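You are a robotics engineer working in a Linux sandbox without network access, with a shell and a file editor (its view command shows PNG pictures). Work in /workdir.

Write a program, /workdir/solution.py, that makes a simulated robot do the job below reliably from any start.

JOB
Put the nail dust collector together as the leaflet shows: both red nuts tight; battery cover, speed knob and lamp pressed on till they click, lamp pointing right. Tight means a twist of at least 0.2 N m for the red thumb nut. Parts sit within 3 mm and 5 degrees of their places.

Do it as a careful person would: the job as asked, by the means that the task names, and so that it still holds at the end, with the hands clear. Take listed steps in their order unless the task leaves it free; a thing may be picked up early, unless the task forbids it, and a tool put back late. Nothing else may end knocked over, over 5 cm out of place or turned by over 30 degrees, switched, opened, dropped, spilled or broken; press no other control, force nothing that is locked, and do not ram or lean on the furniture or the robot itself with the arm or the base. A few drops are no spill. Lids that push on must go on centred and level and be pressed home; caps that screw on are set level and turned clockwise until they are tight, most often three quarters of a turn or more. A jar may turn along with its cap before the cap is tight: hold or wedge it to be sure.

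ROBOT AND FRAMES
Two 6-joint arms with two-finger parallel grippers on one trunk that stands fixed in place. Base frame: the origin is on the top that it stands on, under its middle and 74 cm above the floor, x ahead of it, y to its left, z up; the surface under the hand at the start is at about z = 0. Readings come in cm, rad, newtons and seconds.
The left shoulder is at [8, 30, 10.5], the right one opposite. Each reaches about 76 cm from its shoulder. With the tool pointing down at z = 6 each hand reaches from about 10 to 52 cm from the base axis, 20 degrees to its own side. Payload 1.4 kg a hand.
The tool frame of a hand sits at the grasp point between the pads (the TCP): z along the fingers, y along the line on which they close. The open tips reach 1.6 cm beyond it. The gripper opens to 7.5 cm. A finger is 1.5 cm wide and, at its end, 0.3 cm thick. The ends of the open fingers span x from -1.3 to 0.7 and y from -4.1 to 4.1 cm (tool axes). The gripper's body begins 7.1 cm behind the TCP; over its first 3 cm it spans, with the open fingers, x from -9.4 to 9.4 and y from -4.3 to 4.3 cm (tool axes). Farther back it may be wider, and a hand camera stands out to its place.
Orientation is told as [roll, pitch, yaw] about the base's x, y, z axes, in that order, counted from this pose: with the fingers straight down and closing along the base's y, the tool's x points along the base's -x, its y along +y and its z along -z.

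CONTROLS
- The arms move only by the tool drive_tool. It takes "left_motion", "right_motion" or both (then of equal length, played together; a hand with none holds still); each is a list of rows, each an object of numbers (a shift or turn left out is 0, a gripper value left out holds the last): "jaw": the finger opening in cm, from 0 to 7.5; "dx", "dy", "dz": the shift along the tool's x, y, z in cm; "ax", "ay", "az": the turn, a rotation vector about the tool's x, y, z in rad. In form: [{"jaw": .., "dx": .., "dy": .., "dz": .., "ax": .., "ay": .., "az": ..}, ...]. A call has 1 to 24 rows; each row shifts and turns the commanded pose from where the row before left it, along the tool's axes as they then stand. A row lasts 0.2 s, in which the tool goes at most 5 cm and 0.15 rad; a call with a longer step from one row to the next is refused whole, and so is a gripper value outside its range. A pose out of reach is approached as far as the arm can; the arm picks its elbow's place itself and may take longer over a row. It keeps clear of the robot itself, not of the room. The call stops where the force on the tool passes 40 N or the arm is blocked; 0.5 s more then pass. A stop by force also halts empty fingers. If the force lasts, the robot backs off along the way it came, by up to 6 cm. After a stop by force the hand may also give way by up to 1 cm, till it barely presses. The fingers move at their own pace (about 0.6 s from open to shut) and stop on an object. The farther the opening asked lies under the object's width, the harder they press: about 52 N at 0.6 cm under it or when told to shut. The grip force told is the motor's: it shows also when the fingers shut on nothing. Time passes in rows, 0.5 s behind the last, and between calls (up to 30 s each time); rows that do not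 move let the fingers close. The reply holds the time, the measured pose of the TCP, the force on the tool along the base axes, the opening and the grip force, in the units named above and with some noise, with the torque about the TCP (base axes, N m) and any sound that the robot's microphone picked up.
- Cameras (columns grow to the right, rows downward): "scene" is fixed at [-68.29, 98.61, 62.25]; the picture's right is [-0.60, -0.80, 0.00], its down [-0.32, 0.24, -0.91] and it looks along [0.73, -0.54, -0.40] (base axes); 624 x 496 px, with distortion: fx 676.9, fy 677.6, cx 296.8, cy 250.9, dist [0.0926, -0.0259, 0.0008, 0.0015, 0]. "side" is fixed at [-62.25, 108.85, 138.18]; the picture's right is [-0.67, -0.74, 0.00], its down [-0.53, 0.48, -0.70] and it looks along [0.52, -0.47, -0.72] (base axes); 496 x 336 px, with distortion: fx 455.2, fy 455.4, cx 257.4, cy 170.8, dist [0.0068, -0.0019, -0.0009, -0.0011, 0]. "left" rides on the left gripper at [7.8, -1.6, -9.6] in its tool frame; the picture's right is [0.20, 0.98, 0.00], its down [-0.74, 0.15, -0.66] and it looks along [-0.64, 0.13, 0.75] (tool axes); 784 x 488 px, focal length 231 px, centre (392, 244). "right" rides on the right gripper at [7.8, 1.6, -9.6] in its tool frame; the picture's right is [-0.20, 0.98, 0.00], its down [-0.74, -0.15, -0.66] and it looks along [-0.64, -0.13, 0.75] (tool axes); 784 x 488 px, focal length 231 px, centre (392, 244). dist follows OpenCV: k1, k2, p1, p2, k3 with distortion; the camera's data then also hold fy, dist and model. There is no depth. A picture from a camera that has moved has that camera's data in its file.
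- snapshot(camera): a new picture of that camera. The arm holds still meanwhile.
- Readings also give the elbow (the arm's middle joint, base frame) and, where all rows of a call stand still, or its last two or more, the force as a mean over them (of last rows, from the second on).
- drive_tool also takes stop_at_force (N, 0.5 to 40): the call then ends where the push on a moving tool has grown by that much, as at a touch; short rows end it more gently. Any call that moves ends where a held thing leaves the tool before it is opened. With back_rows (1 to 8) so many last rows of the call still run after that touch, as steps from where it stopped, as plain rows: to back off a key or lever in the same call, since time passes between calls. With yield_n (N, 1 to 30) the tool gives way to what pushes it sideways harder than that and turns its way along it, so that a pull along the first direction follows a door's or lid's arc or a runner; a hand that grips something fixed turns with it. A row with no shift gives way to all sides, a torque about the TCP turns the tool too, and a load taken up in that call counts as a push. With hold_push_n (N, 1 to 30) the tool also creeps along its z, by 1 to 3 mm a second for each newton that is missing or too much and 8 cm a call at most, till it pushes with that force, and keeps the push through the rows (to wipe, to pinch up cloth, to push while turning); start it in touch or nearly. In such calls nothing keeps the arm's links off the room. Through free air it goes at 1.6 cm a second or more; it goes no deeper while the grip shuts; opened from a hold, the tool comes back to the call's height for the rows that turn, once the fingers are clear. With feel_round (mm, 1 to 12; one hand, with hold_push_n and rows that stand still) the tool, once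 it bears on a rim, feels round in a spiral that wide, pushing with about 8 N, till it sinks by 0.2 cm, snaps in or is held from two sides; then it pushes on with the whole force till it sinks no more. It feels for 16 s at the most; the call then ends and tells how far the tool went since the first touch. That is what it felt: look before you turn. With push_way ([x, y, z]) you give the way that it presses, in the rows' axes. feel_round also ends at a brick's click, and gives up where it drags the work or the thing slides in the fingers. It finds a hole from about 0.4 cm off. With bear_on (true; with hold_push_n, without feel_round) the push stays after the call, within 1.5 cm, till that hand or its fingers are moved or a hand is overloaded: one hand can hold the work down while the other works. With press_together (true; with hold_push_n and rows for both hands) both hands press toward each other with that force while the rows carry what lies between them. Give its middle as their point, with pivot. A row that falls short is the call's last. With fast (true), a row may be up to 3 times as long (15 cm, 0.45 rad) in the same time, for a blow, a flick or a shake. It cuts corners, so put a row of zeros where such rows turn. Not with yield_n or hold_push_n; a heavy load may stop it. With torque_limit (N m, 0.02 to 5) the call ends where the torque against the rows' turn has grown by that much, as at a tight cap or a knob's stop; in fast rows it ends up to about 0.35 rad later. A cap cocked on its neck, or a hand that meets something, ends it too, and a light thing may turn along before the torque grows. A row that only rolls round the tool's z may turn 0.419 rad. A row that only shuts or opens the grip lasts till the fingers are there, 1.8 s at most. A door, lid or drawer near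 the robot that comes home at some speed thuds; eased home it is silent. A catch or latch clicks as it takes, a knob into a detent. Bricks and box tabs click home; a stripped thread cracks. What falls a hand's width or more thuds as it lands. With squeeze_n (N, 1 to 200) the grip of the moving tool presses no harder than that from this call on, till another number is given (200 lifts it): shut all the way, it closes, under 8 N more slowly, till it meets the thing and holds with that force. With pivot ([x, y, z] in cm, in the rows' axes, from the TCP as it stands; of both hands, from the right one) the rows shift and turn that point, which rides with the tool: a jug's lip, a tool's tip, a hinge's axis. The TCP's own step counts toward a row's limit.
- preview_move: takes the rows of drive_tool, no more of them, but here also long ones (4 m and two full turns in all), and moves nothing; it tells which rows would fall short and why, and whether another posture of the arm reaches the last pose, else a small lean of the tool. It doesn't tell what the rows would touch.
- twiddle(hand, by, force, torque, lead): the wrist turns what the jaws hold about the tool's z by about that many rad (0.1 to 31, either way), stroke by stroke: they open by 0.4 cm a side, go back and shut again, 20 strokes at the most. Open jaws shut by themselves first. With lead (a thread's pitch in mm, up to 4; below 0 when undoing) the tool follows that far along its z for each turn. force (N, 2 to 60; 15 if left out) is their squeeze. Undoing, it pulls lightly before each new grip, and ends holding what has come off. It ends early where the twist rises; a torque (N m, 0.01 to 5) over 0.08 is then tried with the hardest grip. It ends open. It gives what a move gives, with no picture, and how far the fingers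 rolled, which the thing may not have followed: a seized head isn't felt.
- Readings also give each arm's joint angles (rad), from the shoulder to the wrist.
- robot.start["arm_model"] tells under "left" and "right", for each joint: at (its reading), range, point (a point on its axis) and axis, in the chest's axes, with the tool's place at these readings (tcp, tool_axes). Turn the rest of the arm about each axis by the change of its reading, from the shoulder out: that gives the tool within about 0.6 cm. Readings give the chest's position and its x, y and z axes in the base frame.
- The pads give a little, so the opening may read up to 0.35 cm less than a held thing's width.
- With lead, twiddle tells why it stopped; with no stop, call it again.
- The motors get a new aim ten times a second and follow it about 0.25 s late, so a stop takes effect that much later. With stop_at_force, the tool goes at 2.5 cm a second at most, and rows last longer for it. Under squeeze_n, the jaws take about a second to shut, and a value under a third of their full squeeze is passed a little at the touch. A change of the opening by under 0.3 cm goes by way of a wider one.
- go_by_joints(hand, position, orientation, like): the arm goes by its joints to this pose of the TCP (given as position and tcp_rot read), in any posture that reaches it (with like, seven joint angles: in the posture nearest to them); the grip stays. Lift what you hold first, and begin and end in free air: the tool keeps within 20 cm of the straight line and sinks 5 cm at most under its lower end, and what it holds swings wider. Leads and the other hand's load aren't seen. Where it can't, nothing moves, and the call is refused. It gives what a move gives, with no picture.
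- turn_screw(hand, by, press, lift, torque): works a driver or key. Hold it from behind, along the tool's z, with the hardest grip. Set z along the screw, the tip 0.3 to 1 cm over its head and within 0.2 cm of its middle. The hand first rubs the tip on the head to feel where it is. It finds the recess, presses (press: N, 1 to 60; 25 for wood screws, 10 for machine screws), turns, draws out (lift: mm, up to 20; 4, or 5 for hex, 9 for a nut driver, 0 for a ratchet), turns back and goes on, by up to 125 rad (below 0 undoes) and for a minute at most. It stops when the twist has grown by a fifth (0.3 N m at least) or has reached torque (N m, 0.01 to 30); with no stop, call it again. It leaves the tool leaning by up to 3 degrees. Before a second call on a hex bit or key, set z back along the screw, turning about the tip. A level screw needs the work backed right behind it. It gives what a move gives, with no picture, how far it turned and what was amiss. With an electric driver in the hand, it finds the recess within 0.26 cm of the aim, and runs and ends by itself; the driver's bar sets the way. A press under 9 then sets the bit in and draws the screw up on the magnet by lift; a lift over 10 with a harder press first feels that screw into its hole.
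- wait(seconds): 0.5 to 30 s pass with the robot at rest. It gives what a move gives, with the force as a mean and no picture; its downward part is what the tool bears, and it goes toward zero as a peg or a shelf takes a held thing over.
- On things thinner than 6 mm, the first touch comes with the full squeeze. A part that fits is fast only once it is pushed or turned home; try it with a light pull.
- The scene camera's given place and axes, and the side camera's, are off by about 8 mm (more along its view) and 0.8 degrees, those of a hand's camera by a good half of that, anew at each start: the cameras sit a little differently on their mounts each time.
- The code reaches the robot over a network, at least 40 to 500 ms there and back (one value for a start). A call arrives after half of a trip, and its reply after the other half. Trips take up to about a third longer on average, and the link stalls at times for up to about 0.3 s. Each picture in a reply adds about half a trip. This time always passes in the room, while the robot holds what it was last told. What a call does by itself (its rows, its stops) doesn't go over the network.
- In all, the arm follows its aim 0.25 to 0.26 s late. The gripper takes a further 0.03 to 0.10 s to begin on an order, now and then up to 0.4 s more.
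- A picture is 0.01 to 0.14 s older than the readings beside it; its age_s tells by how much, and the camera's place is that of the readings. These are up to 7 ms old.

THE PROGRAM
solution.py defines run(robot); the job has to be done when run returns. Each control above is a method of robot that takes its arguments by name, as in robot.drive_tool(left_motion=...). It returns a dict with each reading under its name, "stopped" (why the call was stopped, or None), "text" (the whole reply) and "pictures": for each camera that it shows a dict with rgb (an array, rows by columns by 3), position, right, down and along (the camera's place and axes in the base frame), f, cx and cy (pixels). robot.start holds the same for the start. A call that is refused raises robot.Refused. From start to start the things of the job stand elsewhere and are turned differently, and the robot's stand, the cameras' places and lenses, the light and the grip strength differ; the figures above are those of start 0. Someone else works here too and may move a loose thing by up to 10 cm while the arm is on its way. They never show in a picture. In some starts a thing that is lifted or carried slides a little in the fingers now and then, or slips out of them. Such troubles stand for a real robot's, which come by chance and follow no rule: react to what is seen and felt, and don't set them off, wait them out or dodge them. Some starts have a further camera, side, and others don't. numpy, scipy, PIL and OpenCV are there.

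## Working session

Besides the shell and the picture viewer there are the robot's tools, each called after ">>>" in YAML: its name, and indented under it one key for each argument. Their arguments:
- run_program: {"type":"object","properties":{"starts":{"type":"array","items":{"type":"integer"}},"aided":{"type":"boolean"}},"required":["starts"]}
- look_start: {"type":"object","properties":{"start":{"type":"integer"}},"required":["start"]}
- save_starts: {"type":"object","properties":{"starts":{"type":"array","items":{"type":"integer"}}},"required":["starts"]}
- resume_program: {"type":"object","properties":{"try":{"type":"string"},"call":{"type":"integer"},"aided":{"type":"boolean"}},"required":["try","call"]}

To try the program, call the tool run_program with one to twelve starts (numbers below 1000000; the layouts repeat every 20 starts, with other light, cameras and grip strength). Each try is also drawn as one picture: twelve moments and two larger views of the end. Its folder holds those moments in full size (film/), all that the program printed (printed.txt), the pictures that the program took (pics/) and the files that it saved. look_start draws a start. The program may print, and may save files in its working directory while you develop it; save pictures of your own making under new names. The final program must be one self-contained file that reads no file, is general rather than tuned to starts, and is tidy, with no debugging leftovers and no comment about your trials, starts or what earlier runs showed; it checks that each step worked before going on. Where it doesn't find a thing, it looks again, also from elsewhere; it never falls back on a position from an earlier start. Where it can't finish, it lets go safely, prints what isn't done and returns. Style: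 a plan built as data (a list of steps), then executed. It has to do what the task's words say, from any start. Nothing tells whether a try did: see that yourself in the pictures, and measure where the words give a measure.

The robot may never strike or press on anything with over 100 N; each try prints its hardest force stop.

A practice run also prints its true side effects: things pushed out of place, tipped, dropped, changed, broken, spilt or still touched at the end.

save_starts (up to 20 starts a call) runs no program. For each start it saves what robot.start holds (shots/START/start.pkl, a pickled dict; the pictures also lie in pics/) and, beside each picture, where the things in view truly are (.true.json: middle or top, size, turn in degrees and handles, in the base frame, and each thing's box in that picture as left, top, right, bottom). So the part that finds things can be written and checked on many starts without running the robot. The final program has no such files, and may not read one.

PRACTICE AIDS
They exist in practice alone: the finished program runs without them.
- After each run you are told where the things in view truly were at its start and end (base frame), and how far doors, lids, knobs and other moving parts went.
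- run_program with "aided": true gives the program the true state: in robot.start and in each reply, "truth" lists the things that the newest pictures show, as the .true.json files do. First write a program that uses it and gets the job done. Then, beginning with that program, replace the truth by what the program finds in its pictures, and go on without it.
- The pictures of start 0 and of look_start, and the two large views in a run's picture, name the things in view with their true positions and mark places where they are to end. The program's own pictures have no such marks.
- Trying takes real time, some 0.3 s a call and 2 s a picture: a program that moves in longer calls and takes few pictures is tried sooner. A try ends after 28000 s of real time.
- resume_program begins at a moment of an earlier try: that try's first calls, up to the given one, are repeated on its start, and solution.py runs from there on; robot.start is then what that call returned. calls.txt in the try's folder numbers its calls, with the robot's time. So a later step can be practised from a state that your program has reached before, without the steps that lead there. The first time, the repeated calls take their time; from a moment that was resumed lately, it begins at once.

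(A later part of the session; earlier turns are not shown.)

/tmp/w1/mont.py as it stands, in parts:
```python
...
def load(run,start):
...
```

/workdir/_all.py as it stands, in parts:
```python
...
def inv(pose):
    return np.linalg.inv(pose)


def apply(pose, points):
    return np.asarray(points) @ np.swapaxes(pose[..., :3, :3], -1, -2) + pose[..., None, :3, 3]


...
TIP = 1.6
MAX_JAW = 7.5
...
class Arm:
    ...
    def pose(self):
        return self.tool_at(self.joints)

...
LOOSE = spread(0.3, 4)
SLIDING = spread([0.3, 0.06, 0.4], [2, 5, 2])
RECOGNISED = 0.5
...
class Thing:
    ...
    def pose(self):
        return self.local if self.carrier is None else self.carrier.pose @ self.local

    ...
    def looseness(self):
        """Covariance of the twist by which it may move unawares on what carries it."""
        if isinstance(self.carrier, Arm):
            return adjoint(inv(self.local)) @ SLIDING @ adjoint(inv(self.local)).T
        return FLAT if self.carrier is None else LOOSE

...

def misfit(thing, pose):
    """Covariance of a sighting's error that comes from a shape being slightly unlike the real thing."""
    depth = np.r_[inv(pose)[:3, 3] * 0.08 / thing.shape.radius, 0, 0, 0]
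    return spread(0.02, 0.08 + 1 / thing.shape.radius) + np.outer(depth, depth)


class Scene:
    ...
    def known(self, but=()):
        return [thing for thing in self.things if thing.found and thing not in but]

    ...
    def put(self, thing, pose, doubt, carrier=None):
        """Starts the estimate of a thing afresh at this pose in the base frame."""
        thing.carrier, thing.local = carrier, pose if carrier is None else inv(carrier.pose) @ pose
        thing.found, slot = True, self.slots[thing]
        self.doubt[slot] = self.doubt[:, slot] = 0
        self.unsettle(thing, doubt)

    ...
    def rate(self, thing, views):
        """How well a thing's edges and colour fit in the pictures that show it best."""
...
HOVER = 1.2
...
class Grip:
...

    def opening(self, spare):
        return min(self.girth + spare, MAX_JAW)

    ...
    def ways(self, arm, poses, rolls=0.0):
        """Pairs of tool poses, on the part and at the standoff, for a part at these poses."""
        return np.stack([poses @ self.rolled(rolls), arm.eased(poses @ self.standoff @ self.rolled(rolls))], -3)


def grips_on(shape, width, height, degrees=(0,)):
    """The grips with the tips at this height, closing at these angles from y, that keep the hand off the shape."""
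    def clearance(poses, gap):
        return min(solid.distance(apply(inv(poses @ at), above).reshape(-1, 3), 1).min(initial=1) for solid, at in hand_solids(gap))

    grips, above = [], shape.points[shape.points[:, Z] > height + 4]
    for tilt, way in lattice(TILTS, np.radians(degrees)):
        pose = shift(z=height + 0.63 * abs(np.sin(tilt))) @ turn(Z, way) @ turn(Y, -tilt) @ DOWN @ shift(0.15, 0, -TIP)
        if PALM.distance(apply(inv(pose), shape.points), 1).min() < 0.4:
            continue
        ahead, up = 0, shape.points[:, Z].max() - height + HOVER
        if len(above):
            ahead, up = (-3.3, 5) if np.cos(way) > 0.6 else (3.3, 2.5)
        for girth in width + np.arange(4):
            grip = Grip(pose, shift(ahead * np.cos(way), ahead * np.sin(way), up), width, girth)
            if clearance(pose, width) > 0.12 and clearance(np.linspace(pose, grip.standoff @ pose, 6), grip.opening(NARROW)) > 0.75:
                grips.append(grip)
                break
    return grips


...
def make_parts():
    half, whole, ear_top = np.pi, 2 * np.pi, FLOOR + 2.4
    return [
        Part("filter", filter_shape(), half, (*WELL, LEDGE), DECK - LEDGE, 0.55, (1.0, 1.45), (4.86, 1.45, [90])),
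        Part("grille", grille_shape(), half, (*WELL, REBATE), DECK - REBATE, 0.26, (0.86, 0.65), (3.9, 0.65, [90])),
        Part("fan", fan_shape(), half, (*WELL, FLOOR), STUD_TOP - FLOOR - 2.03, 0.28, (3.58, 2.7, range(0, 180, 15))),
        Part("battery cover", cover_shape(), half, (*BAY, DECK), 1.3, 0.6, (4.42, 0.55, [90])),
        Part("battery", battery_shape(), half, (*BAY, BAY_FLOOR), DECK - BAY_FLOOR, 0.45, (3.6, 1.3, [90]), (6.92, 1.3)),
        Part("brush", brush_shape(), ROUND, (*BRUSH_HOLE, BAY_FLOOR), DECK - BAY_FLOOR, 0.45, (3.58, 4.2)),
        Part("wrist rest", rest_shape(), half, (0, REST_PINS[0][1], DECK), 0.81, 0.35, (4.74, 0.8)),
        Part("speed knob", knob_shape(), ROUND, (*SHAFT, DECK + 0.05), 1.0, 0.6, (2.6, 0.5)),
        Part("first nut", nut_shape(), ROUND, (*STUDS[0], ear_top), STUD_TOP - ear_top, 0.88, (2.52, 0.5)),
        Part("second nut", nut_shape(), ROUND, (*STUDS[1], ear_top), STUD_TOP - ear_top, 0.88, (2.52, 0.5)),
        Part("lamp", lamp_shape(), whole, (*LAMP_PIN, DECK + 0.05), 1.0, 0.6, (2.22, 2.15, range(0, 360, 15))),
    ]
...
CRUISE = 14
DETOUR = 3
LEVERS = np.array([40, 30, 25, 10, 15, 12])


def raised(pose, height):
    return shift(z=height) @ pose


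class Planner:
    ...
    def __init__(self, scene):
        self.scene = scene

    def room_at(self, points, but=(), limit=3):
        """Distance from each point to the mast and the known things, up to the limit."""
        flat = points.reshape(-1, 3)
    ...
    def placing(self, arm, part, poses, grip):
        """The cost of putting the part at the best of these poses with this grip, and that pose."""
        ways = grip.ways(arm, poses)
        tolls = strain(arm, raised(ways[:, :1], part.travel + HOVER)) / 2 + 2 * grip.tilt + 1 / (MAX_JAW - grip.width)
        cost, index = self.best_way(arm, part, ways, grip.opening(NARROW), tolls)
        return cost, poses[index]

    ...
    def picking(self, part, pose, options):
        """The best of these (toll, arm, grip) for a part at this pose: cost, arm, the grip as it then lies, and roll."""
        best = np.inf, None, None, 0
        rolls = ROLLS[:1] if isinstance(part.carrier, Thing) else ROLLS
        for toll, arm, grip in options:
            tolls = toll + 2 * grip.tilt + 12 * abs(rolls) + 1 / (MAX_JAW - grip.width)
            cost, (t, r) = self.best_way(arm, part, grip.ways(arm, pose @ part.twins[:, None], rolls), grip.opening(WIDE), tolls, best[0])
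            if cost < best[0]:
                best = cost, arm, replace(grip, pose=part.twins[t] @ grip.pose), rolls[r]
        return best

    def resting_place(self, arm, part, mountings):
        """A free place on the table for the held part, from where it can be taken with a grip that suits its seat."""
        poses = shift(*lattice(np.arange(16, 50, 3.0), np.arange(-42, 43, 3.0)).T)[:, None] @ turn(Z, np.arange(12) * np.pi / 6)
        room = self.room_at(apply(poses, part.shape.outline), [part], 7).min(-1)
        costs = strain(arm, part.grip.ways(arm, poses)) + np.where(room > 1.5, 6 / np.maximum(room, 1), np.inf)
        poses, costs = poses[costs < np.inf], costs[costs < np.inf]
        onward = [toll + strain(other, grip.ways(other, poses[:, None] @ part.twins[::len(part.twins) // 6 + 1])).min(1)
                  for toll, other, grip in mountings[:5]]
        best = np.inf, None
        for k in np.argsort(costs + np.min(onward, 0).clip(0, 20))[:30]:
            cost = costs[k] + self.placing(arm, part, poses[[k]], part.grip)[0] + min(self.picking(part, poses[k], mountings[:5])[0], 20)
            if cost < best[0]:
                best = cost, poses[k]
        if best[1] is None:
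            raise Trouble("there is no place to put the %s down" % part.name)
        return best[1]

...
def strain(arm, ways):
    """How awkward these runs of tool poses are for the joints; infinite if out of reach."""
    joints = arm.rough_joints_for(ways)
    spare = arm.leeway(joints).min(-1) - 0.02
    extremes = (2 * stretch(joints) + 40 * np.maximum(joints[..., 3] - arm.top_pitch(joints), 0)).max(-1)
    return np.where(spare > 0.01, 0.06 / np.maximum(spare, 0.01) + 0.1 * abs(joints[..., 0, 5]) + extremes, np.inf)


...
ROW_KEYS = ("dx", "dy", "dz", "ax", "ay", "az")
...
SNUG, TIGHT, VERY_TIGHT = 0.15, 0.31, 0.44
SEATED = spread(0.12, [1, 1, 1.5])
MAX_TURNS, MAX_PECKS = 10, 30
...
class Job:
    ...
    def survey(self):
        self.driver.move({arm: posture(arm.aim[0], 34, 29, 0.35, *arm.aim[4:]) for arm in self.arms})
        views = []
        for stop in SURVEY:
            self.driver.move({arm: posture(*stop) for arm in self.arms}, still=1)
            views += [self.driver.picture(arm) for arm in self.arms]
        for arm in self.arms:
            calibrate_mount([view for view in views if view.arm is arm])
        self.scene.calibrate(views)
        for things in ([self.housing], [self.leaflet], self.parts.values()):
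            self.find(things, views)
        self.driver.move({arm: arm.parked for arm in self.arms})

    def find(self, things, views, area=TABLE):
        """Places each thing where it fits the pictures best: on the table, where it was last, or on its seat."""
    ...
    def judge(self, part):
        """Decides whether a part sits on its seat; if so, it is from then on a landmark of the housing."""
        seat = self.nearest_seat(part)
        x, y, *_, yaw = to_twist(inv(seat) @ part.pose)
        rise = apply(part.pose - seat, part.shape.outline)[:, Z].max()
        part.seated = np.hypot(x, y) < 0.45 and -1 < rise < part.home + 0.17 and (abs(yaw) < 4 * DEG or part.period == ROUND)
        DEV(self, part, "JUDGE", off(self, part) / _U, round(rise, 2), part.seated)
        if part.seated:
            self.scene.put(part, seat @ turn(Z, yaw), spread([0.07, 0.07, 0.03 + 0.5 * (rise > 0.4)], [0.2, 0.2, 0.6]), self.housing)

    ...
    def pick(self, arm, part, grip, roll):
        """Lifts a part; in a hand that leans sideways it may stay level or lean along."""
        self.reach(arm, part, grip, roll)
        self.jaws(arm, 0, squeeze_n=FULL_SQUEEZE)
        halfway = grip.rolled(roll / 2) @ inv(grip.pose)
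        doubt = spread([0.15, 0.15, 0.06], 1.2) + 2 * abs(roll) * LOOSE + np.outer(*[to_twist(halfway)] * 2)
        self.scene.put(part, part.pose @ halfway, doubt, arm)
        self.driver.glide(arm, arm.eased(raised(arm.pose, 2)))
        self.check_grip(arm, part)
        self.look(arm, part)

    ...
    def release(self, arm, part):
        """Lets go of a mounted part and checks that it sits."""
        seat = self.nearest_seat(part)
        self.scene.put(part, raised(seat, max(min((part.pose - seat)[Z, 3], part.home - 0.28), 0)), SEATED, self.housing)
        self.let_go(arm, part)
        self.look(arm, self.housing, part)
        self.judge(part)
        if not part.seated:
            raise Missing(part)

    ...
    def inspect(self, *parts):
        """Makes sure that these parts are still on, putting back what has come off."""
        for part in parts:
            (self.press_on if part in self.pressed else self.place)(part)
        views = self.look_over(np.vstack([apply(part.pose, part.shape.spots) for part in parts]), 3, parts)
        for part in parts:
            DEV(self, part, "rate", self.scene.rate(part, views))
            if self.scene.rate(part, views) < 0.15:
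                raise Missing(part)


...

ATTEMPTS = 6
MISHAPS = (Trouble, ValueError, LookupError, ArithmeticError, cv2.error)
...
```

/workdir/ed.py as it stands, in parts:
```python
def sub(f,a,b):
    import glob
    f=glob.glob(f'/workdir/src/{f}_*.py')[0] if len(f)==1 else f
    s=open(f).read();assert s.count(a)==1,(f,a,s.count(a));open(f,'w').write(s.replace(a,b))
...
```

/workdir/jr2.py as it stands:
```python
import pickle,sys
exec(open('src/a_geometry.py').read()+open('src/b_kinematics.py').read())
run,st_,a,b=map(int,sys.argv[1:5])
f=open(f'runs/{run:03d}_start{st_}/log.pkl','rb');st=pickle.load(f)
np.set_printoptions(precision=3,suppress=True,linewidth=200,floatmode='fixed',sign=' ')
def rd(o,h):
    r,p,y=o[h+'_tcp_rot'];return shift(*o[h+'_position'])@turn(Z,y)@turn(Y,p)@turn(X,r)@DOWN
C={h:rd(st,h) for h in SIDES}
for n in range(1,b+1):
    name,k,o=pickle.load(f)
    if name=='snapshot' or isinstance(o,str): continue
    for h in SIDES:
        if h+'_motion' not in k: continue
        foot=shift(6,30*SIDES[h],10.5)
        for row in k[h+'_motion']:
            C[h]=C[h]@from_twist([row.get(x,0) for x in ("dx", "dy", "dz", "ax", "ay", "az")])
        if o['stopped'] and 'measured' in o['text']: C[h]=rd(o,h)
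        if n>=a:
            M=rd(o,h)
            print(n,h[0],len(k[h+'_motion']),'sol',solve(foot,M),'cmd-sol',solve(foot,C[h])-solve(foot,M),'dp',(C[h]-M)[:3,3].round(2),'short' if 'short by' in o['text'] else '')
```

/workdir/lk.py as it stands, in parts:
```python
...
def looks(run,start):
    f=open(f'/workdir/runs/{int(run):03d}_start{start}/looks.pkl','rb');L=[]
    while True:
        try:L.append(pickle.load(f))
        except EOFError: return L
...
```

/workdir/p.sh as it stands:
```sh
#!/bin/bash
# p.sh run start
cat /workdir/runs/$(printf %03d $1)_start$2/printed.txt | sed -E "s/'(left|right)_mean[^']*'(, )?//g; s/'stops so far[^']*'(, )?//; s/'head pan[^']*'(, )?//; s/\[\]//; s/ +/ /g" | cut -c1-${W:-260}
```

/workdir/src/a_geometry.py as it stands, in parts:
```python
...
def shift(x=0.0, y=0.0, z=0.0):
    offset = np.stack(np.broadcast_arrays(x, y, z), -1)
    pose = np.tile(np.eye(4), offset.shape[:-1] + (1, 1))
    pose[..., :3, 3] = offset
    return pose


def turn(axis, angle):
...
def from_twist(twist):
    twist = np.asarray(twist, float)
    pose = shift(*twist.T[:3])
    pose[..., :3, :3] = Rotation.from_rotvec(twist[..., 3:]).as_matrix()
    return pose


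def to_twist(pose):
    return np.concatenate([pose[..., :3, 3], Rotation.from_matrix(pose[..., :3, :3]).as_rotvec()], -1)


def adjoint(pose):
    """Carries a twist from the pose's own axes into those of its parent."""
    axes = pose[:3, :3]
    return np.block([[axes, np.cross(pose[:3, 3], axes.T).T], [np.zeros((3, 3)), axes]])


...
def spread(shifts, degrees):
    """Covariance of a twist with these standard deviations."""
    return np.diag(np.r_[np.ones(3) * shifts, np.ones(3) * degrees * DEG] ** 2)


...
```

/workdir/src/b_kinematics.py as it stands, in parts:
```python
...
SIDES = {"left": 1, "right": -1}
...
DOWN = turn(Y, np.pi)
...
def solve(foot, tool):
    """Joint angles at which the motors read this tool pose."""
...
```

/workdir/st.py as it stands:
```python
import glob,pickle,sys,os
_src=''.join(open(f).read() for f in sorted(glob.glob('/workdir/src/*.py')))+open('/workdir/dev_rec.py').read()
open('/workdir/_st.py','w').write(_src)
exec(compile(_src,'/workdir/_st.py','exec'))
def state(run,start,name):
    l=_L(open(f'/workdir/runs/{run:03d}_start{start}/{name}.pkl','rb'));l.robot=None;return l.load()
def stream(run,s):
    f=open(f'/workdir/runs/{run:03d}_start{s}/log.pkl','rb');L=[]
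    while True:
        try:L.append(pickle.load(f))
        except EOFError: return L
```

```bash
cd /workdir && cat > t46.py <<'E'
from lk import *
import glob
for run in map(int,sys.argv[1:]):
  for d in sorted(glob.glob(f'runs/{run:03d}_start*')):
    s=d.split('start')[-1];prev=None;out={'left':[],'right':[]};k=0
    for l in looks(run,s):
        if not l['held']: k=0;continue
        k+=1
        if k==2:
            h=l['held'][0];L=inv(l['poses'][h])@l['tool'];tip=apply(L,np.array([[0,0,1.2]]))[0]
            y=apply(inv(L),np.array([[0,0,tip[2]]]))[0,1]
            out[l['hand']].append(f"{h.split()[-1][:3]}{y*100:.0f}")
    print(s,' '.join(out['left']),'|',' '.join(out['right']))
E
python t46.py 31
```

```text
61 fan-1 nut-0 fil0 gri2 bat-1 cov-1 kno1 res-2 lam1 | nut2 bat-0 res2 lam0 bru-1
63 fil0 gri5 | fan1 nut0 nut2 bat2 cov2 kno1 res1 lam0 bru1
65 fan-0 nut-0 fil0 gri3 bat-2 cov1 kno-1 res-1 lam0 bru2 | nut-4 res0 lam-0
66 fan-1 nut1 nut0 fil-0 gri1 bat-1 cov-0 kno-1 res-1 lam-2 | cov5 res1 lam0 bru2
68 fan1 nut2 nut3 fil1 gri-0 bat-0 cov2 res0 lam2 | bat4 cov4 kno1 res-3 lam1 bru1
69 nut-2 fil-1 gri6 | fan0 nut-4 nut0 bat-0 cov1 kno-1 res0 lam-3 bru-2
71 fil0 gri-0 lam0 | fan1 nut4 nut1 bat1 cov5 kno1 res1 lam-1 bru-1
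72 fil-0 gri-0 | fan2 nut2 nut-1 gri27 gri-1 bat-0 cov1 kno1 res1 lam1 bru1
74 fan-0 nut0 nut1 fil1 gri2 kno2 bru2 | bat5 cov4 res3 lam-0
75 fil-2 gri-1 res-7 res1 | fan1 nut1 nut1 bat1 cov0 kno0 res1 res3 res4 res4 res1 lam2 lam3 bru-0
76 fan-2 nut-1 nut-0 fil-1 gri-0 bat2 cov3 kno-2 res-2 lam0 bru-0 | bat1 cov2 res1 lam0
78 fil-1 gri7 | fan-0 nut-1 nut1 bat-2 cov1 kno-1 res-3 lam-2 bru-4
```

```bash
cd /workdir && W=230 bash p.sh 31 78 | awk '/=== STEP 11/{f=1} /#536 /{f=0} /#556 /{f=1} /#568 /{f=0} f' | grep -v "look" | sed -E "s/\[ /[/g" | cut -c1-190; python jr2.py 31 78 527 531;  python jr2.py 31 78 562 565; cat src/d_arm.py | sed -n 1,166p | grep -n -B1 -A22 "def stretch\|def top_pitch" | head -80
```

```text
=== STEP 11 place wrist rest cpu 108
STATE s11 call 519
 > wrist rest PICK right 0 0 4.74 T[-42.29 16.97] z-8.54 yaw79 tilt0
 #520 t855.3 r [50.74 -22.77 15.65] F [-3.2, -0.6, -1.7] [0.01, -0.01, 0.08] g 3.47 0.0 
 #521 t857.2 r [55.88 -34.66 14.78] F [-8.5, 1.5, -4.3] [-0.02, -0.07, 0.01] g 3.47 0.0 
 #522 t858.2 r [55.92 -34.81 14.78] F [-0.7, 0.5, 0.0] [-0.03, 0.0, 0.02] g 6.56 0.1 
 #524 t860.4 r [58.85 -37.50 7.07] F [5.2, -1.1, 1.8] [0.01, 0.03, 0.04] g 6.56 0.1 
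 #526 t863.2 r [59.93 -37.89 3.44] F [-10.3, 2.6, -3.2] [-0.06, -0.25, -0.01] g 6.56 0.0 
 #528 t864.3 r [62.12 -38.18 3.98] F [-12.5, 2.9, -3.3] [-0.27, -0.93, 0.03] g 6.56 0.0 
 #529 t865.4 r [63.35 -38.56 3.95] F [9.2, -2.5, -2.1] [-0.05, -0.39, 0.04] g 6.56 0.1 
place wrist rest: something is in the right arm's way
 > wrist rest PICK right 8 0 4.74 T[-44.82 16.90] z-8.54 yaw78 tilt0
 #530 t866.3 r [63.01 -38.61 3.74] F [6.4, -1.4, 0.2] [-0.07, -0.36, 0.01] g 6.56 0.1 
place wrist rest: a pose is out of the right arm's reach
 > wrist rest PICK right 24 0 4.74 T[-44.82 16.90] z-8.54 yaw78 tilt0
 #532 t867.5 r [63.01 -38.62 3.74] F [6.8, -1.4, 0.4] [-0.05, -0.36, 0.03] g 6.56 0.0 
 #534 t870.4 r [60.13 -39.77 7.25] F [7.3, -2.3, 2.7] [-0.02, 0.09, -0.01] g 6.56 0.1 
 #556 t900.3 r [23.00 -4.61 11.41] F [1.8, -0.1, 0.4] [-0.03, -0.01, 0.0] g 4.73 58.7 
 > wrist rest ins [-0.12 -0.04 -0.08 -0.05] [0.04 -0.00] [0.24 -0.27 0.57] 0.07 False T[0.02 0.12] z-0.04 yaw0 tilt1
 #557 t901.0 r [22.99 -4.59 11.31] F [0.4, -0.3, 0.3] [-0.04, -0.07, -0.02] g 4.73 59.0 
 > wrist rest ins [-0.18 -0.06 -0.12 0.11] [0.04 -0.00] [0.24 -0.27 0.57] 0.07 True T[0.02 0.12] z-0.04 yaw0 tilt0
 #559 t902.4 r [23.13 -4.77 11.37] F [-0.5, 2.1, -1.8] [-0.06, -0.13, 0.03] g 4.73 59.3 
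 #560 t903.4 r [23.10 -4.82 11.35] F [0.7, 1.4, -1.0] [0.02, -0.01, 0.02] g 5.64 0.1 
 #561 t904.9 r [23.29 -5.25 15.13] F [-1.7, -1.6, -2.4] [0.03, -0.01, -0.03] g 5.64 0.0 
 > wrist rest JUDGE [-0.00 0.43 -0.15 -0.95 1.61 0.01] 0.19 True T[0.02 0.12] z-0.04 yaw0 tilt0
=== STEP 12 press on lamp cpu 114
STATE s12 call 562
 > lamp PICK right 8 0 2.22 T[-22.02 39.64] z-8.59 yaw101 tilt0
 #563 t911.3 r [54.36 -54.08 13.01] F [-8.3, 2.8, -4.1] [-0.16, -0.42, 0.06] g 5.64 0.1 
 #564 t912.0 r [56.09 -55.00 12.85] F [-31.4, 12.1, -17.4] [-0.33, -0.76, 0.0] g 5.64 0.0 
press on lamp: something is in the right arm's way
 > lamp PICK right 8 0 2.22 T[-22.02 39.64] z-8.59 yaw101 tilt0
 #565 t914.9 r [54.32 -54.10 10.69] F [10.5, -4.2, 2.5] [0.04, 0.07, 0.02] g 5.64 0.1 
 #566 t915.8 r [54.22 -54.18 10.48] F [2.5, -1.0, 0.6] [-0.03, -0.03, -0.01] g 4.05 0.0 
528 r 1 sol [-0.230  1.091  0.546  1.303 -0.042  1.919] cmd-sol [ 0.002  0.046 -0.052  0.172 -0.001 -0.003] dp [-3.290  0.920 -1.620] 
529 r 1 sol [-0.232  1.127  0.490  1.281 -0.044  1.915] cmd-sol [-0.001 -0.006  0.003  0.078  0.004 -0.003] dp [-1.780  0.310 -0.270] 
530 r 1 sol [-0.234  1.121  0.505  1.286 -0.043  1.916] cmd-sol [ 0.001 -0.001 -0.012  0.073  0.003 -0.003] dp [-1.440  0.360 -0.060] 
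563 r 20 sol [-0.369  0.938  0.483  1.310  0.083 -0.973] cmd-sol [-0.001  0.022 -0.034  0.076  0.001  0.002] dp [-1.200  0.410 -0.610] 
564 r 1 sol [-0.374  0.981  0.428  1.259  0.082 -0.974] cmd-sol [-0.000  0.004 -0.046  0.100  0.001 -0.005] dp [-1.570  0.570  0.430] 
565 r 5 sol [-0.370  0.941  0.565  1.260  0.084 -0.971] cmd-sol [-0.003 -0.019 -0.000  0.093 -0.000 -0.006] dp [-2.080  0.620  0.460] 
117-
118:    def top_pitch(self, joints):
119-        """The greatest pitch of the wrist at which the arm is sure to follow in such a posture."""
120-        return self.limits[1][3] - 0.04 - 0.25 * stretch(joints)
121-
122-    def motor_pose(self, joints):
123-        return chain(self.foot, joints)[-1]
124-
125-    def model(self, joints, play, errors=None):
126-        """Where the tool truly is when the motors read these angles."""
127-        zero, sag, slack, *twists = np.split(self.errors if errors is None else errors, 10, -1)
128-        links = [link @ from_twist(twist) for link, twist in zip(LINKS, twists)]
129-        return chain(self.foot, joints + zero + sag * weight_torques(joints) + slack * play, links)[-1]
130-
131-    def tool_at(self, joints):
132-        """The model, corrected near the posture of the last picture by what that picture showed."""
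133-        nearness = np.exp(-(norm(joints - self.nudged_at) / 0.5) ** 2)
134-        return self.model(joints, self.play) @ from_twist(self.nudge * nearness[..., None])
135-
136-    @property
137-    def pose(self):
138-        return self.tool_at(self.joints)
139-
140-    def joints_for(self, tool):
```

```bash
cd /workdir && cat jr2.py; cat > t47.py <<'E'
exec(open('st.py').read())
S=stream(31,78)
for n in (524,526,528,529,530,534,563,564,565):
    o=S[n][2];rows=S[n][1].get('right_motion')
    print(n,[l for l in o['text'].split('\n') if 'short' in l or 'allow' in l],o['right_joint angles'],o['right_tcp_rot'],np.sum([[r.get(k,0) for k in ROW_KEYS] for r in rows],0))
E
python t47.py; grep -n "STICKING\b" src/d_arm.py src/b_kinematics.py | head; grep -n -A6 "def stretch" src/*.py; grep -n -A16 "def eased" src/d_arm.py
```

```text
import pickle,sys
exec(open('src/a_geometry.py').read()+open('src/b_kinematics.py').read())
run,st_,a,b=map(int,sys.argv[1:5])
f=open(f'runs/{run:03d}_start{st_}/log.pkl','rb');st=pickle.load(f)
np.set_printoptions(precision=3,suppress=True,linewidth=200,floatmode='fixed',sign=' ')
def rd(o,h):
    r,p,y=o[h+'_tcp_rot'];return shift(*o[h+'_position'])@turn(Z,y)@turn(Y,p)@turn(X,r)@DOWN
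C={h:rd(st,h) for h in SIDES}
for n in range(1,b+1):
    name,k,o=pickle.load(f)
    if name=='snapshot' or isinstance(o,str): continue
    for h in SIDES:
        if h+'_motion' not in k: continue
        foot=shift(6,30*SIDES[h],10.5)
        for row in k[h+'_motion']:
            C[h]=C[h]@from_twist([row.get(x,0) for x in ("dx", "dy", "dz", "ax", "ay", "az")])
        if o['stopped'] and 'measured' in o['text']: C[h]=rd(o,h)
        if n>=a:
            M=rd(o,h)
            print(n,h[0],len(k[h+'_motion']),'sol',solve(foot,M),'cmd-sol',solve(foot,C[h])-solve(foot,M),'dp',(C[h]-M)[:3,3].round(2),'short' if 'short by' in o['text'] else '')
524 ["right joints allow a turn about the tool's z of: [0.0, -1.047]"] [-0.23, 0.749, 0.0, 1.072, 1.042, 1.532, 1.909] [0.251, 0.126, -2.119] [-1.98  2.02  7.95 -0.01 -0.01  0.09]
526 ["right joints allow a turn about the tool's z of: [0.0, -0.175]"] [-0.234, 1.051, 0.0, 0.63, 1.339, 1.531, 1.913] [0.103, 0.078, -2.14] [-0.30 -0.41  4.14  0.19 -0.07  0.01]
528 ["right joints allow a turn about the tool's z of: [0.0, 0.0]"] [-0.23, 1.093, 0.0, 0.543, 1.306, 1.529, 1.918] [0.176, 0.107, -2.135] [ 0.04 -0.62  0.50  0.04 -0.01  0.00]
529 ["right joints allow a turn about the tool's z of: [0.0, 0.0]"] [-0.232, 1.124, 0.0, 0.496, 1.278, 1.527, 1.916] [0.216, 0.122, -2.129] [ 0.71  2.86 -1.23 -0.13  0.04 -0.00]
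530 ["right joints allow a turn about the tool's z of: [0.0, 0.0]"] [-0.234, 1.124, 0.0, 0.497, 1.29, 1.527, 1.916] [0.203, 0.117, -2.133] [ 0  0  0  0  0  0]
534 ["right joints allow a turn about the tool's z of: [0.175, -0.175]"] [-0.379, 1.005, 0.0, 0.696, 1.265, 1.134, 1.789] [0.089, 0.461, -2.107] [-1.15 -0.07 -3.70  0.07  0.37  0.01]
563 ["right joints allow a turn about the tool's z of: [0.0, -1.047]"] [-0.368, 0.934, 0.0, 0.49, 1.306, 1.655, -0.972] [-0.387, -0.163, 0.618] [ 51.68 -27.53  17.39  -0.10  -0.08   2.14]
564 ["right joints allow a turn about the tool's z of: [0.0, -1.047]"] [-0.374, 0.983, 0.0, 0.426, 1.258, 1.655, -0.974] [-0.441, -0.197, 0.625] [-0.79 -1.58 -0.29  0.06 -0.04 -0.00]
565 ["right joints allow a turn about the tool's z of: [0.175, -1.047]"] [-0.37, 0.941, 0.0, 0.567, 1.258, 1.655, -0.97] [-0.358, -0.143, 0.611] [ 1.60  2.63  1.08 -0.09  0.06 -0.01]
src/d_arm.py:5:STICKING = 0.35 * DEG
src/b_kinematics.py:43:def stretch(joints):
src/b_kinematics.py-44-    """How near the arm is to straight, where a small shift of the tool turns the joints far."""
src/b_kinematics.py-45-    return np.maximum(0.8 - joints[..., 2], 0)
src/b_kinematics.py-46-
src/b_kinematics.py-47-
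src/b_kinematics.py-48-def withdrawn(joints, up, back, top_pitch):
src/b_kinematics.py-49-    """This posture with the wrist raised and drawn in; the hand leans outwards where it has to."""
153:    def eased(self, tool):
154-        """This pose, leaning outwards about the fingertips as far as the wrist's range demands."""
155-        joints = np.nan_to_num(self.rough_joints_for(tool))
156-        pivot = shift(*np.moveaxis(tool[..., :3, :] @ [0, 0, TIP, 1], -1, 0)) @ turn(Z, joints[..., 0])
157-        lean = np.clip(1.8 * (joints[..., 3] + 0.015 - self.top_pitch(joints)), 0, 0.2)
158-        return pivot @ turn(Y, -lean) @ inv(pivot) @ tool
159-
160-    def balls(self, joints, links, as_read=False):
161-        """The balls that cover these links, where they truly are or else where the motors read them."""
162-        errors = self.errors * (not as_read)
163-        poses = chain(self.foot @ from_twist(errors[18:24]), joints + errors[:6])
164-        return np.concatenate([carry(poses[k], np.array(LINK_BALLS[k])) for k in links], -2)
165-
166-
```

```bash
cd /workdir && cat > t48.py <<'E'
import pickle,sys,glob
exec(open('src/a_geometry.py').read()+open('src/b_kinematics.py').read())
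def rd(o,h):
    r,p,y=o[h+'_tcp_rot'];return shift(*o[h+'_position'])@turn(Z,y)@turn(Y,p)@turn(X,r)@DOWN
D=[]
for d in glob.glob('runs/03[01]_start*'):
    f=open(d+'/log.pkl','rb');st=pickle.load(f);C={h:rd(st,h) for h in SIDES}
    while True:
        try: name,k,o=pickle.load(f)
        except EOFError: break
        if name=='snapshot' or isinstance(o,str): continue
        for h in SIDES:
            if h+'_motion' not in k: continue
            foot=shift(6,30*SIDES[h],10.5)
            for row in k[h+'_motion']: C[h]=C[h]@from_twist([row.get(x,0) for x in ("dx", "dy", "dz", "ax", "ay", "az")])
            if o['stopped'] and 'measured' in o['text']: C[h]=rd(o,h)
            a,b=solve(foot,C[h]),solve(foot,rd(o,h));D.append(np.r_[a,a-b])
D=np.array(D);D=D[~np.isnan(D).any(1)]
print('     ',*['%9.2f'%p for p in np.arange(.9,1.6,.1)])
for e in np.arange(.3,1.3,.1):
    row=[]
    for p in np.arange(.9,1.6,.1):
        m=(D[:,2]>=e)&(D[:,2]<e+.1)&(D[:,3]>=p)&(D[:,3]<p+.1)
        row.append('%3d:%5.3f'%(m.sum(),abs(D[m,9]).max()) if m.any() else ' '*9)
    print('%.1f  '%e,*row)
E
python t48.py
```

```text
           0.90      1.00      1.10      1.20      1.30      1.40      1.50
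0.3                                             1:0.100             4:0.126
0.4               2:0.007   4:0.077   3:0.013  11:0.084  21:0.172   1:0.081
0.5     3:0.013   5:0.074   7:0.044   3:0.054  34:0.093  53:0.138   7:0.077
0.6               2:0.002  12:0.038   9:0.027  23:0.054  64:0.072   6:0.049
0.7    11:0.033   9:0.017  20:0.030  19:0.128  30:0.118  68:0.085   6:0.180
0.8    13:0.015  30:0.047  34:0.099  43:0.064  47:0.057  49:0.058   3:0.220
0.9    32:0.041  40:0.070  37:0.045  91:0.042  29:0.048  63:0.087   7:0.018
1.0    10:0.009  36:0.061  92:0.034  81:0.037  70:0.076 300:0.041   8:0.012
1.1    10:0.046  34:0.033  63:0.048 277:0.037 166:0.042 113:0.040  12:0.154
1.2    10:0.017  65:0.048 169:0.032 209:0.028  61:0.058  64:0.148   8:0.141
```

```bash
cd /workdir && cat ed.py all7.sh && cat > e4.py <<'E'
from ed import *
# table span
sub('i','''        self.scene = scene

    def room_at''','''        self.scene = scene
        self.footholds = [arm.foot[Y, 3] for arm in scene.arms]

    def room_at''')
sub('i','''        """A free place on the table for the held part, from where it can be taken with a grip that suits its seat."""
''','''        """A free place for the held part, from where it can be taken with a grip that suits its seat.

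        The table is trusted only as far to either side as things have stood on it.
        """
''')
sub('i','''        room = self.room_at(apply(poses, part.shape.outline), [part], 7).min(-1)
''','''        outlines = apply(poses, part.shape.outline)
        borne = (outlines[..., Y] > min(self.footholds)) & (outlines[..., Y] < max(self.footholds))
        room = (self.room_at(outlines, [part], 7) * borne).min(-1)
''')
sub('k','''            self.find(things, views)
        self.driver''','''            self.find(things, views)
        self.planner.footholds += [thing.pose[Y, 3] for thing in self.scene.known()]
        self.driver''')
# small parts are judged badly from a low camera
sub('i','''        tolls = strain(arm, raised(ways[:, :1], part.travel + HOVER)) / 2 + 2 * grip.tilt + 1 / (MAX_JAW - grip.width)
''','''        tolls = strain(arm, raised(ways[:, :1], part.travel + HOVER)) / 2 + grip.toll
        if part.shape.radius < SMALL:
            tolls += 25 * max(grip.tilt - 0.22, 0)
''')
sub('i','toll + 2 * grip.tilt + 12 * abs(rolls) + 1 / (MAX_JAW - grip.width)','toll + grip.toll + 12 * abs(rolls)')
sub('i','DETOUR = 3\n','DETOUR = 3\nSMALL = 2  # A leaning hand\'s camera tells the distance of a part under this radius poorly.\n')
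sub('h','''    def opening(self, spare):''','''    @property
    def toll(self):
        return 2 * self.tilt + 1 / (MAX_JAW - self.width)

    def opening(self, spare):''')
# grip of the rest nearer to the camera's end
sub('h','''def grips_on(shape, width, height, degrees=(0,)):
    """The grips with the tips at this height, closing at these angles from y, that keep the hand off the shape."""''',
'''def grips_on(shape, width, height, degrees=(0,), back=0):
    """The grips with the tips at this height, closing at these angles from y, that keep the hand off the shape.

    Gripping `back` from the middle brings the near end of a long part into the camera's view.
    """''')
sub('h','''        pose = shift(z=height + 0.63 * abs(np.sin(tilt))) @ turn(Z, way) @ turn''','''        pose = turn(Z, way) @ shift(-back, 0, height + 0.63 * abs(np.sin(tilt))) @ turn''')
sub('h','0.81, 0.35, (4.74, 0.8))','0.81, 0.35, (4.74, 0.8, [0], 3))')
# what a part can do between the fingers
sub('f','SLIDING = spread([0.3, 0.06, 0.4], [2, 5, 2])','SLIDING, SINKING = spread([0.12, 0.025, 0.12], [2, 5, 1.5]), spread([0, 0, 0.45], 0)\nPADS = shift(z=TIP - 0.4)')
sub('f','''            return adjoint(inv(self.local)) @ SLIDING @ adjoint(inv(self.local)).T
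''','''            return carried_over(SLIDING, inv(self.local) @ PADS) + SINKING
''')
sub('f','''def misfit(thing, pose):''','''def carried_over(doubt, pose):
    """The covariance of a twist about this pose, told in the frame in which the pose is given."""
    return adjoint(pose) @ doubt @ adjoint(pose).T


def misfit(thing, pose):''')
sub('k','''        doubt = spread([0.15, 0.15, 0.06], 1.2) + 2 * abs(roll) * LOOSE + np.outer(*[to_twist(halfway)] * 2)
        self.scene.put(part, part.pose @ halfway, doubt, arm)
''','''        doubt = (1 + 18 * abs(roll)) * carried_over(GRIPPED, grip.pose @ PADS) + np.outer(*[to_twist(halfway)] * 2)
        held = inv(arm.pose) @ part.pose @ halfway
        self.scene.put(part, arm.pose @ shift(y=-(held @ grip.pose @ PADS)[Y, 3]) @ held, doubt, arm)
''')
sub('k','SEATED = spread(0.12, [1, 1, 1.5])','SEATED, GRIPPED = spread(0.12, [1, 1, 1.5]), spread([0.12, 0.03, 0.09], 1.2)')
sub('k','np.hypot(x, y) < 0.45','np.hypot(x, y) < 0.7')
sub('k','''            if self.scene.rate(part, views) < 0.15:''','''            self.judge(part)
            if not part.seated or self.scene.rate(part, views) < 0.15:''')
sub('l','ATTEMPTS = 6','ATTEMPTS = 8')
sub('d','0.04 - 0.25 * stretch','0.04 - 0.6 * stretch')
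E
python e4.py; python - <<'E'
from dev import *
print({p.name:round(p.shape.radius,1) for p in make_parts()},{p.name:len(p.grips) for p in make_parts()})
E
grep -n -A3 "^def spread" src/a_geometry.py
```

```text
def sub(f,a,b):
    import glob
    f=glob.glob(f'/workdir/src/{f}_*.py')[0] if len(f)==1 else f
    s=open(f).read();assert s.count(a)==1,(f,a,s.count(a));open(f,'w').write(s.replace(a,b))
def cut(f,a,b,new):
    import glob
    f=glob.glob(f'/workdir/src/{f}_*.py')[0] if len(f)==1 else f
    s=open(f).read();i=s.index(a);j=s.index(b,i+1) if b else len(s);open(f,'w').write(s[:i]+new+s[j:])
export OMP_NUM_THREADS=1 OPENBLAS_NUM_THREADS=1
python t7.py 0 1 2 3 4 5 6 7 8 9 > /tmp/a.txt 2>&1 &
sleep 1; python t7.py 10 11 12 13 14 15 16 17 18 19 > /tmp/b.txt 2>&1; wait; cat /tmp/a.txt /tmp/b.txt
{'filter': np.float64(12.0), 'grille': np.float64(12.5), 'fan': np.float64(7.5), 'battery cover': np.float64(4.6), 'battery': np.float64(4.3), 'brush': np.float64(6.8), 'wrist rest': np.float64(11.4), 'speed knob': np.float64(2.0), 'first nut': np.float64(2.0), 'second nut': np.float64(2.0), 'lamp': np.float64(10.9)} {'filter': 24, 'grille': 24, 'fan': 144, 'battery cover': 12, 'battery': 24, 'brush': 12, 'wrist rest': 11, 'speed knob': 12, 'first nut': 12, 'second nut': 12, 'lamp': 79}
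90:def spread(shifts, degrees):
91-    """Covariance of a twist with these standard deviations."""
92-    return np.diag(np.r_[np.ones(3) * shifts, np.ones(3) * degrees * DEG] ** 2)
93-
```

```bash
cd /workdir && sed -i 's/^SMALL = 2 /SMALL = 2.5 /' src/i_planner.py && sed -i 's/J=part.discernible(.*/J=part.discernible(carried_over(SLIDING,inv(prev[1])@PADS)+SINKING)/; s/print(s,h\[-6:\],l\[.n.\],tw\[:3\],tw\[3:\].round().astype(int),/t2=to_twist(prev[1]@from_twist(b.twist)@inv(prev[1]))\/[1,1,1,DEG,DEG,DEG];print(s,h.split()[-1],l["n"],tw[:3],t2[:3],t2[3:].round().astype(int),/' t45.py && python t45.py 30 31 | sed -E "s/\[ /[/g; s/0\././g; s/  +/ /g" | sort -k2,2 -s; ERR=3 bash all7.sh | cut -c1-220
```

```text
55 battery 529 [-.02 .01 -.11] [-.05 -.04 -.05] [-3 -6 -1] .59 .89 chi 5 err .15>.36
64 battery 614 [.10 .01 .25] [-.10 -.00 .09] [-2 1 -1] .71 .88 chi 4 err .25>.48
75 battery 543 [-.03 .02 -.08] [-.09 -.07 .03] [-4 -7 -2] .66 .85 chi 12 err .11>.47
76 battery 585 [-.01 -.05 .38] [-.06 .00 .57] [1 -6 2] .49 .95 chi 9 err .49>.40
55 cover 548 [.15 -.00 .30] [.13 -.01 .34] [0 -1 0] .85 .82 chi 1 err .27>.14
56 cover 378 [.15 -.01 .50] [.11 .01 .57] [0 -2 0] .25 .87 chi 2 err 1.08>.60
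53 filter 428 [.07 -.02 .12] [.07 -.01 .12] [0 -6 0] .36 .73 chi 2 err 1.37>1.32
67 filter 381 [.28 -.01 .49] [.29 -.02 .49] [-1 -27 -1] .10 .95 chi 33 err 6.32>6.39
66 filter 406 [.02 -.02 .60] [.01 -.02 .62] [0 -1 0] .41 .84 chi 3 err 2.47>1.89
54 grille 623 [.01 -.05 -.43] [.04 .07 -.49] [3 0 0] .78 .86 chi 4 err .14>.50
72 grille 458 [.02 -.12 -.37] [-.01 -.09 -.35] [-3 0 0] .77 .84 chi 6 err .45>.79
72 grille 469 [.02 -.08 .35] [-.17 -.00 .42] [3 0 0] .60 .88 chi 13 err .80>.44
60 knob 569 [-.12 -.09 .16] [-.18 -.05 .25] [-1 -1 0] .52 .87 chi 5 err .19>.32
71 nut 81 [.13 .02 .50] [-.04 -.03 .77] [-1 2 0] .16 .76 chi 3 err .75>.28
50 rest 554 [.18 -.01 .64] [.23 -.03 .63] [-2 0 1] .49 .83 chi 3 err 1.09>.48
55 rest 604 [-.38 .06 .50] [.02 .06 .35] [1 -1 0] .57 .60 chi 5 err .54>1.05
55 rest 609 [-.27 .20 -.26] [-.02 -.10 -.01] [-3 -1 1] .59 .57 chi 4 err .99>1.17
55 rest 644 [-.19 .11 -.08] [.03 .16 -.20] [4 1 -1] .51 .67 chi 13 err 1.02>1.20
55 rest 648 [-.14 -.41 .58] [.05 -.25 .39] [-7 -3 1] .43 .41 chi 31 err 1.34>1.48
60 rest 602 [.19 -.00 .37] [.18 -.00 .38] [0 0 0] .90 .90 chi 1 err .79>.42
60 rest 623 [.18 .03 .92] [.12 .05 .96] [1 0 0] .28 .57 chi 9 err 2.05>1.16
62 rest 571 [-.06 -.04 .03] [-.06 -.01 .05] [-2 0 0] .90 .92 chi 2 err .38>.33
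72 rest 635 [-.33 .11 -.22] [-.25 .14 -.21] [2 2 0] .69 .80 chi 16 err .14>.41
75 rest 640 [-.08 .17 -.12] [-.20 .11 .25] [3 4 0] .34 .54 chi 9 err .58>.64
75 rest 650 [-.11 .22 -.31] [-.13 .16 -.19] [4 1 0] .40 .55 chi 13 err .57>.92
75 rest 710 [.32 .31 .16] [-.02 .17 .50] [5 3 1] .36 .52 chi 15 err .14>.45
75 rest 713 [-.04 .16 -.34] [.05 .20 -.40] [6 1 0] .28 .67 chi 21 err .51>.65
75 rest 718 [.13 .18 -.38] [.04 .21 -.56] [7 -1 0] .40 .72 chi 19 err .61>1.04
75 rest 795 [.23 .20 .34] [.06 .26 .30] [8 0 0] .47 .67 chi 30 err .15>.55
75 rest 800 [.21 .07 -.20] [.10 .22 -.51] [5 -3 0] .57 .72 chi 26 err .56>.66
75 rest 805 [.06 .19 -.46] [.06 .15 -.50] [4 -1 1] .41 .47 chi 12 err .64>.84
75 rest 811 [.10 .18 -.46] [.01 .14 -.25] [5 2 1] .49 .70 chi 10 err .77>1.15
75 rest 889 [.51 .16 .46] [-.05 -.03 .82] [-1 5 2] .48 .52 chi 6 err .25>.84
75 rest 894 [.20 .07 -.22] [.01 .09 -.50] [2 -2 1] .52 .57 chi 8 err .84>.94
75 rest 899 [-.07 .18 -.52] [-.01 .09 -.57] [3 0 1] .39 .49 chi 6 err .96>.96
75 rest 905 [.15 .22 -.43] [-.03 .16 -.34] [5 2 1] .32 .65 chi 14 err .98>1.45
75 rest 1137 [.05 -.01 -.26] [-.18 -.00 -.16] [ 0 12 0] .39 .79 chi 7 err 2.24>2.50
75 rest 1142 [-.00 -.00 -.05] [-.22 -.00 .07] [0 3 0] .60 .63 chi 2 err .20>.27
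  zero [array([ 1.17, -2.75,  0.08]), array([ 1.26,  1.74, -3.00])]
0 41 fan l0 0.7|nut r0~l0 0.9 S126|nut r0~l0 0.9 S126|fil l0 0.9|gri l21L 1.5|bat l14 1.7|cov r0~l0 1.4 P0|kno l0 1.4 P0|res r39 2.4|lam r21w-0 1.5 P0|bru l28 1.7
  zero [array([ 1.73,  1.23, -2.14]), array([-0.23,  0.59, -2.07])]
1 36 fan l0 0.7|nut l0 0.9 S144|nut r39/11(9)~l0 1.0 S108|fil l0 0.9|gri l21L 1.5|bat r0~l0 1.5|cov l21 1.7 P0|kno l7 1.3 P0|res r7~l0 1.9|lam r14w-0~l8w-150 1.7 P0|bru r39 2.0
  zero [array([ 0.01, -2.18,  0.16]), array([-3.07,  1.36,  0.69])]
2 22 fan r0 0.8|nut r0 1.0 S174|nut r0 1.1 S102|fil l14 1.4|gri l14 1.6|bat r0 1.6|cov r0 1.5 P0|kno r7 1.5 P0|res r32/-11(7) !!JUMP|lam r8w-150 2.0 P0|bru r21 1.8
  zero [array([-2.50, -0.61,  0.42]), array([-1.23,  0.24, -1.49])]
3 26 fan r0 1.2|nut r0 1.6 S84|nut r0 1.3 S174|fil l0 0.9|gri l14L 1.5|bat r28 2.3|cov r28 2.1 P7|kno r8 2.0 P0|res r8 2.3|lam r16w105 2.4 P16|bru r14 1.6
  zero [array([-0.94, -2.35, -0.74]), array([ 0.19,  1.29, -0.01])]
4 65 fan l0 0.7|nut r32/-21(12)~l0 0.9 S198|nut l0/-6 1.1 S66|fil l0 0.8|gri l21 1.4|bat r28 2.2|cov r28 2.0 P0|kno r0~l8 2.0 P0|res l0 1.5|lam r0w180(8)~l28w-0 4.1 P21|bru l21 1.4
  zero [array([-2.03, -0.96, -1.83]), array([-0.12,  0.86,  3.25])]
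5 35 fan l0 0.8|nut r34~l0 0.9 S150|nut l7 1.2 S102|fil l0 0.9|gri l0 1.2|bat l7/-6 1.6|cov l7 1.4 P0|kno l7 1.4 P0|res r7~l0 1.9|lam r0w180~l8w-150 1.7 P0|bru l14 1.9
  zero [array([-1.23,  0.24, -1.49]), array([ 0.30,  0.60, -1.24])]
6 27 fan l0 0.7|nut l0 0.9 S132|nut l0 0.9 S120|fil l0 0.9|gri l34L 1.9|bat l34 2.3|cov r0~l0 1.4 P0|kno l0 1.3 P0|res r34 2.5|lam r0w180~l8w-135 1.7 P0|bru r21 1.5
  zero [array([-0.12,  0.86,  3.25]), array([-2.03, -0.96, -1.83])]
7 34 fan l0 0.7|nut r0~l0 0.9 S144|nut l0 0.9 S108|fil l0 0.9|gri l21L 1.5|bat r39(7)~l0 1.5|cov l28 1.9 P0|kno l0 1.3 P0|res r24/-6(9)~l0 2.2|lam r8w-165~l8w-150 1.8 P0|bru l14 1.7
  zero [array([ 1.17, -2.75,  0.08]), array([-2.03, -0.96, -1.83])]
8 28 fan l0 0.7|nut l0 0.9 S156|nut l0 1.0 S96|fil l0 0.8|gri l0 1.0|bat r0~l0 1.5|cov r0~l0 1.3 P0|kno r7 1.8 P0|res r28/-6(8)~l0 1.7|lam r14w-0~l0w180 1.5 P0|bru l21 1.6
  zero [array([ 4.01, -0.72,  4.92]), array([-2.50, -0.61,  0.42])]
9 24 fan r0 0.9|nut l0 0.9 S156|nut r0/11 1.3 S96|fil l0 0.9|gri l21 1.6|bat r7 1.6|cov r7 1.4 P0|kno r14 2.1 P0|res r16 2.4|lam r16w-150 3.6 P0|bru r28 2.1
  zero [array([-0.23,  0.59, -2.07]), array([-1.12,  1.30, -6.09])]
10 24 fan r0 0.7|nut r0 1.0 S108|nut r0 0.9 S138|fil r14 1.4|gri l28 1.6|bat r0 1.7|cov r0 1.5 P0|kno r0 1.3 P0|res r28 3.3|lam r8w-135 2.6 P0|bru r39 2.1
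  zero [array([-0.23,  0.59, -2.07]), array([-2.03, -0.96, -1.83])]
11 28 fan r0 0.9|nut r0 1.3 S174|nut r0 1.0 S174|fil l21 1.4|gri l21 1.6|bat r34 2.6|cov r28 2.4 P7|kno r0 1.3 P0|res r14 2.2|lam r8w135~l21w-0 2.0 P14|bru r14 1.5
  zero [array([ 0.19,  1.29, -0.01]), array([-2.03, -0.96, -1.83])]
12 24 fan r0 0.8|nut r0/6 1.2 S120|nut r0 0.9 S186|fil l0 1.2|gri l7L 1.3|bat r28 2.7|cov r16 2.4 P7|kno r0 1.3 P0|res r7 1.4|lam r32w90 3.0 P24|bru r14 1.8
  zero [array([-0.23,  0.59, -2.07]), array([-0.57, -0.96,  2.85])]
13 118 fan r0 0.7|nut r0 1.0 S102|nut r39(8)~r0 0.9 S144|fil r0 0.9|gri l34 2.0|bat r0 1.7|cov r0 1.6 P0|kno r0 1.2 P0|res r21 2.3|lam r39w135(7)~l21w-0 1.9 P8|bru r0 1.9
  zero [array([-1.12,  1.30, -6.09]), array([ 0.89, -1.18,  0.50])]
14 23 fan l0 0.8|nut l0 1.0 S198|nut l0 0.9 S162|fil l0 0.9|gri l14 1.4|bat r0 2.0|cov r7 1.7 P0|kno l8/6 1.7 P0|res r14 1.6|lam r8w-135 1.6 P0|bru l21 2.2
  zero [array([ 0.35, -0.42, -4.29]), array([-0.12,  0.86,  3.25])]
15 27 fan r0 1.1|nut r0 1.5 S66|nut r0 1.3 S192|fil l0 0.8|gri l0 1.1|bat r21/6 2.1|cov r21 1.9 P0|kno r14 2.3 P0|res r7 2.0|lam r28w-0(7)~r16w120 2.1 P8|bru r14 1.5
  zero [array([-0.12,  0.86,  3.25]), array([-1.23,  0.24, -1.49])]
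16 29 fan l0 0.7|nut l8 1.3 S150|nut l7 1.2 S102|fil l0 0.8|gri l0 1.0|bat r8~l0 1.5|cov r0~l0 1.3 P0|kno l0 1.4 P0|res r24(7)~l0 2.2|lam r8w135~l8w-150 1.6 P0|bru l21 1.6
  zero [array([ 4.68,  0.52,  0.32]), array([ 0.89, -1.18,  0.50])]
17 41 fan l0 0.8|nut r0~l0 1.0 S120|nut l0 1.0 S138|fil l0 0.9|gri l0 1.2|bat r16 2.4|cov r16 2.3 P0|kno l7 1.3 P0|res r28 2.3|lam r21w-0 1.5 P0|bru r39~l7 1.5
  zero [array([-3.07,  1.36,  0.69]), array([-0.12,  0.86,  3.25])]
18 23 fan r0 1.0|nut r0 1.3 S108|nut r0 1.2 S192|fil l7 1.1|gri l7 1.3|bat r14 2.2|cov r21 1.9 P14|kno r8 1.9 P0|res r24 2.1|lam r8w135 2.7 P0|bru r14 1.5
  zero [array([ 3.31,  0.67,  0.83]), array([-1.99,  2.00, -1.02])]
19 30 fan r0 0.8|nut r34(7)~r0 1.1 S84|nut r0 0.9 S180|fil r7 1.0|gri l21L 1.6|bat r0 2.5|cov r14 2.1 P0|kno r0 1.3 P0|res r39 2.3|lam r24w90 2.8 P0|bru r21 2.3
```

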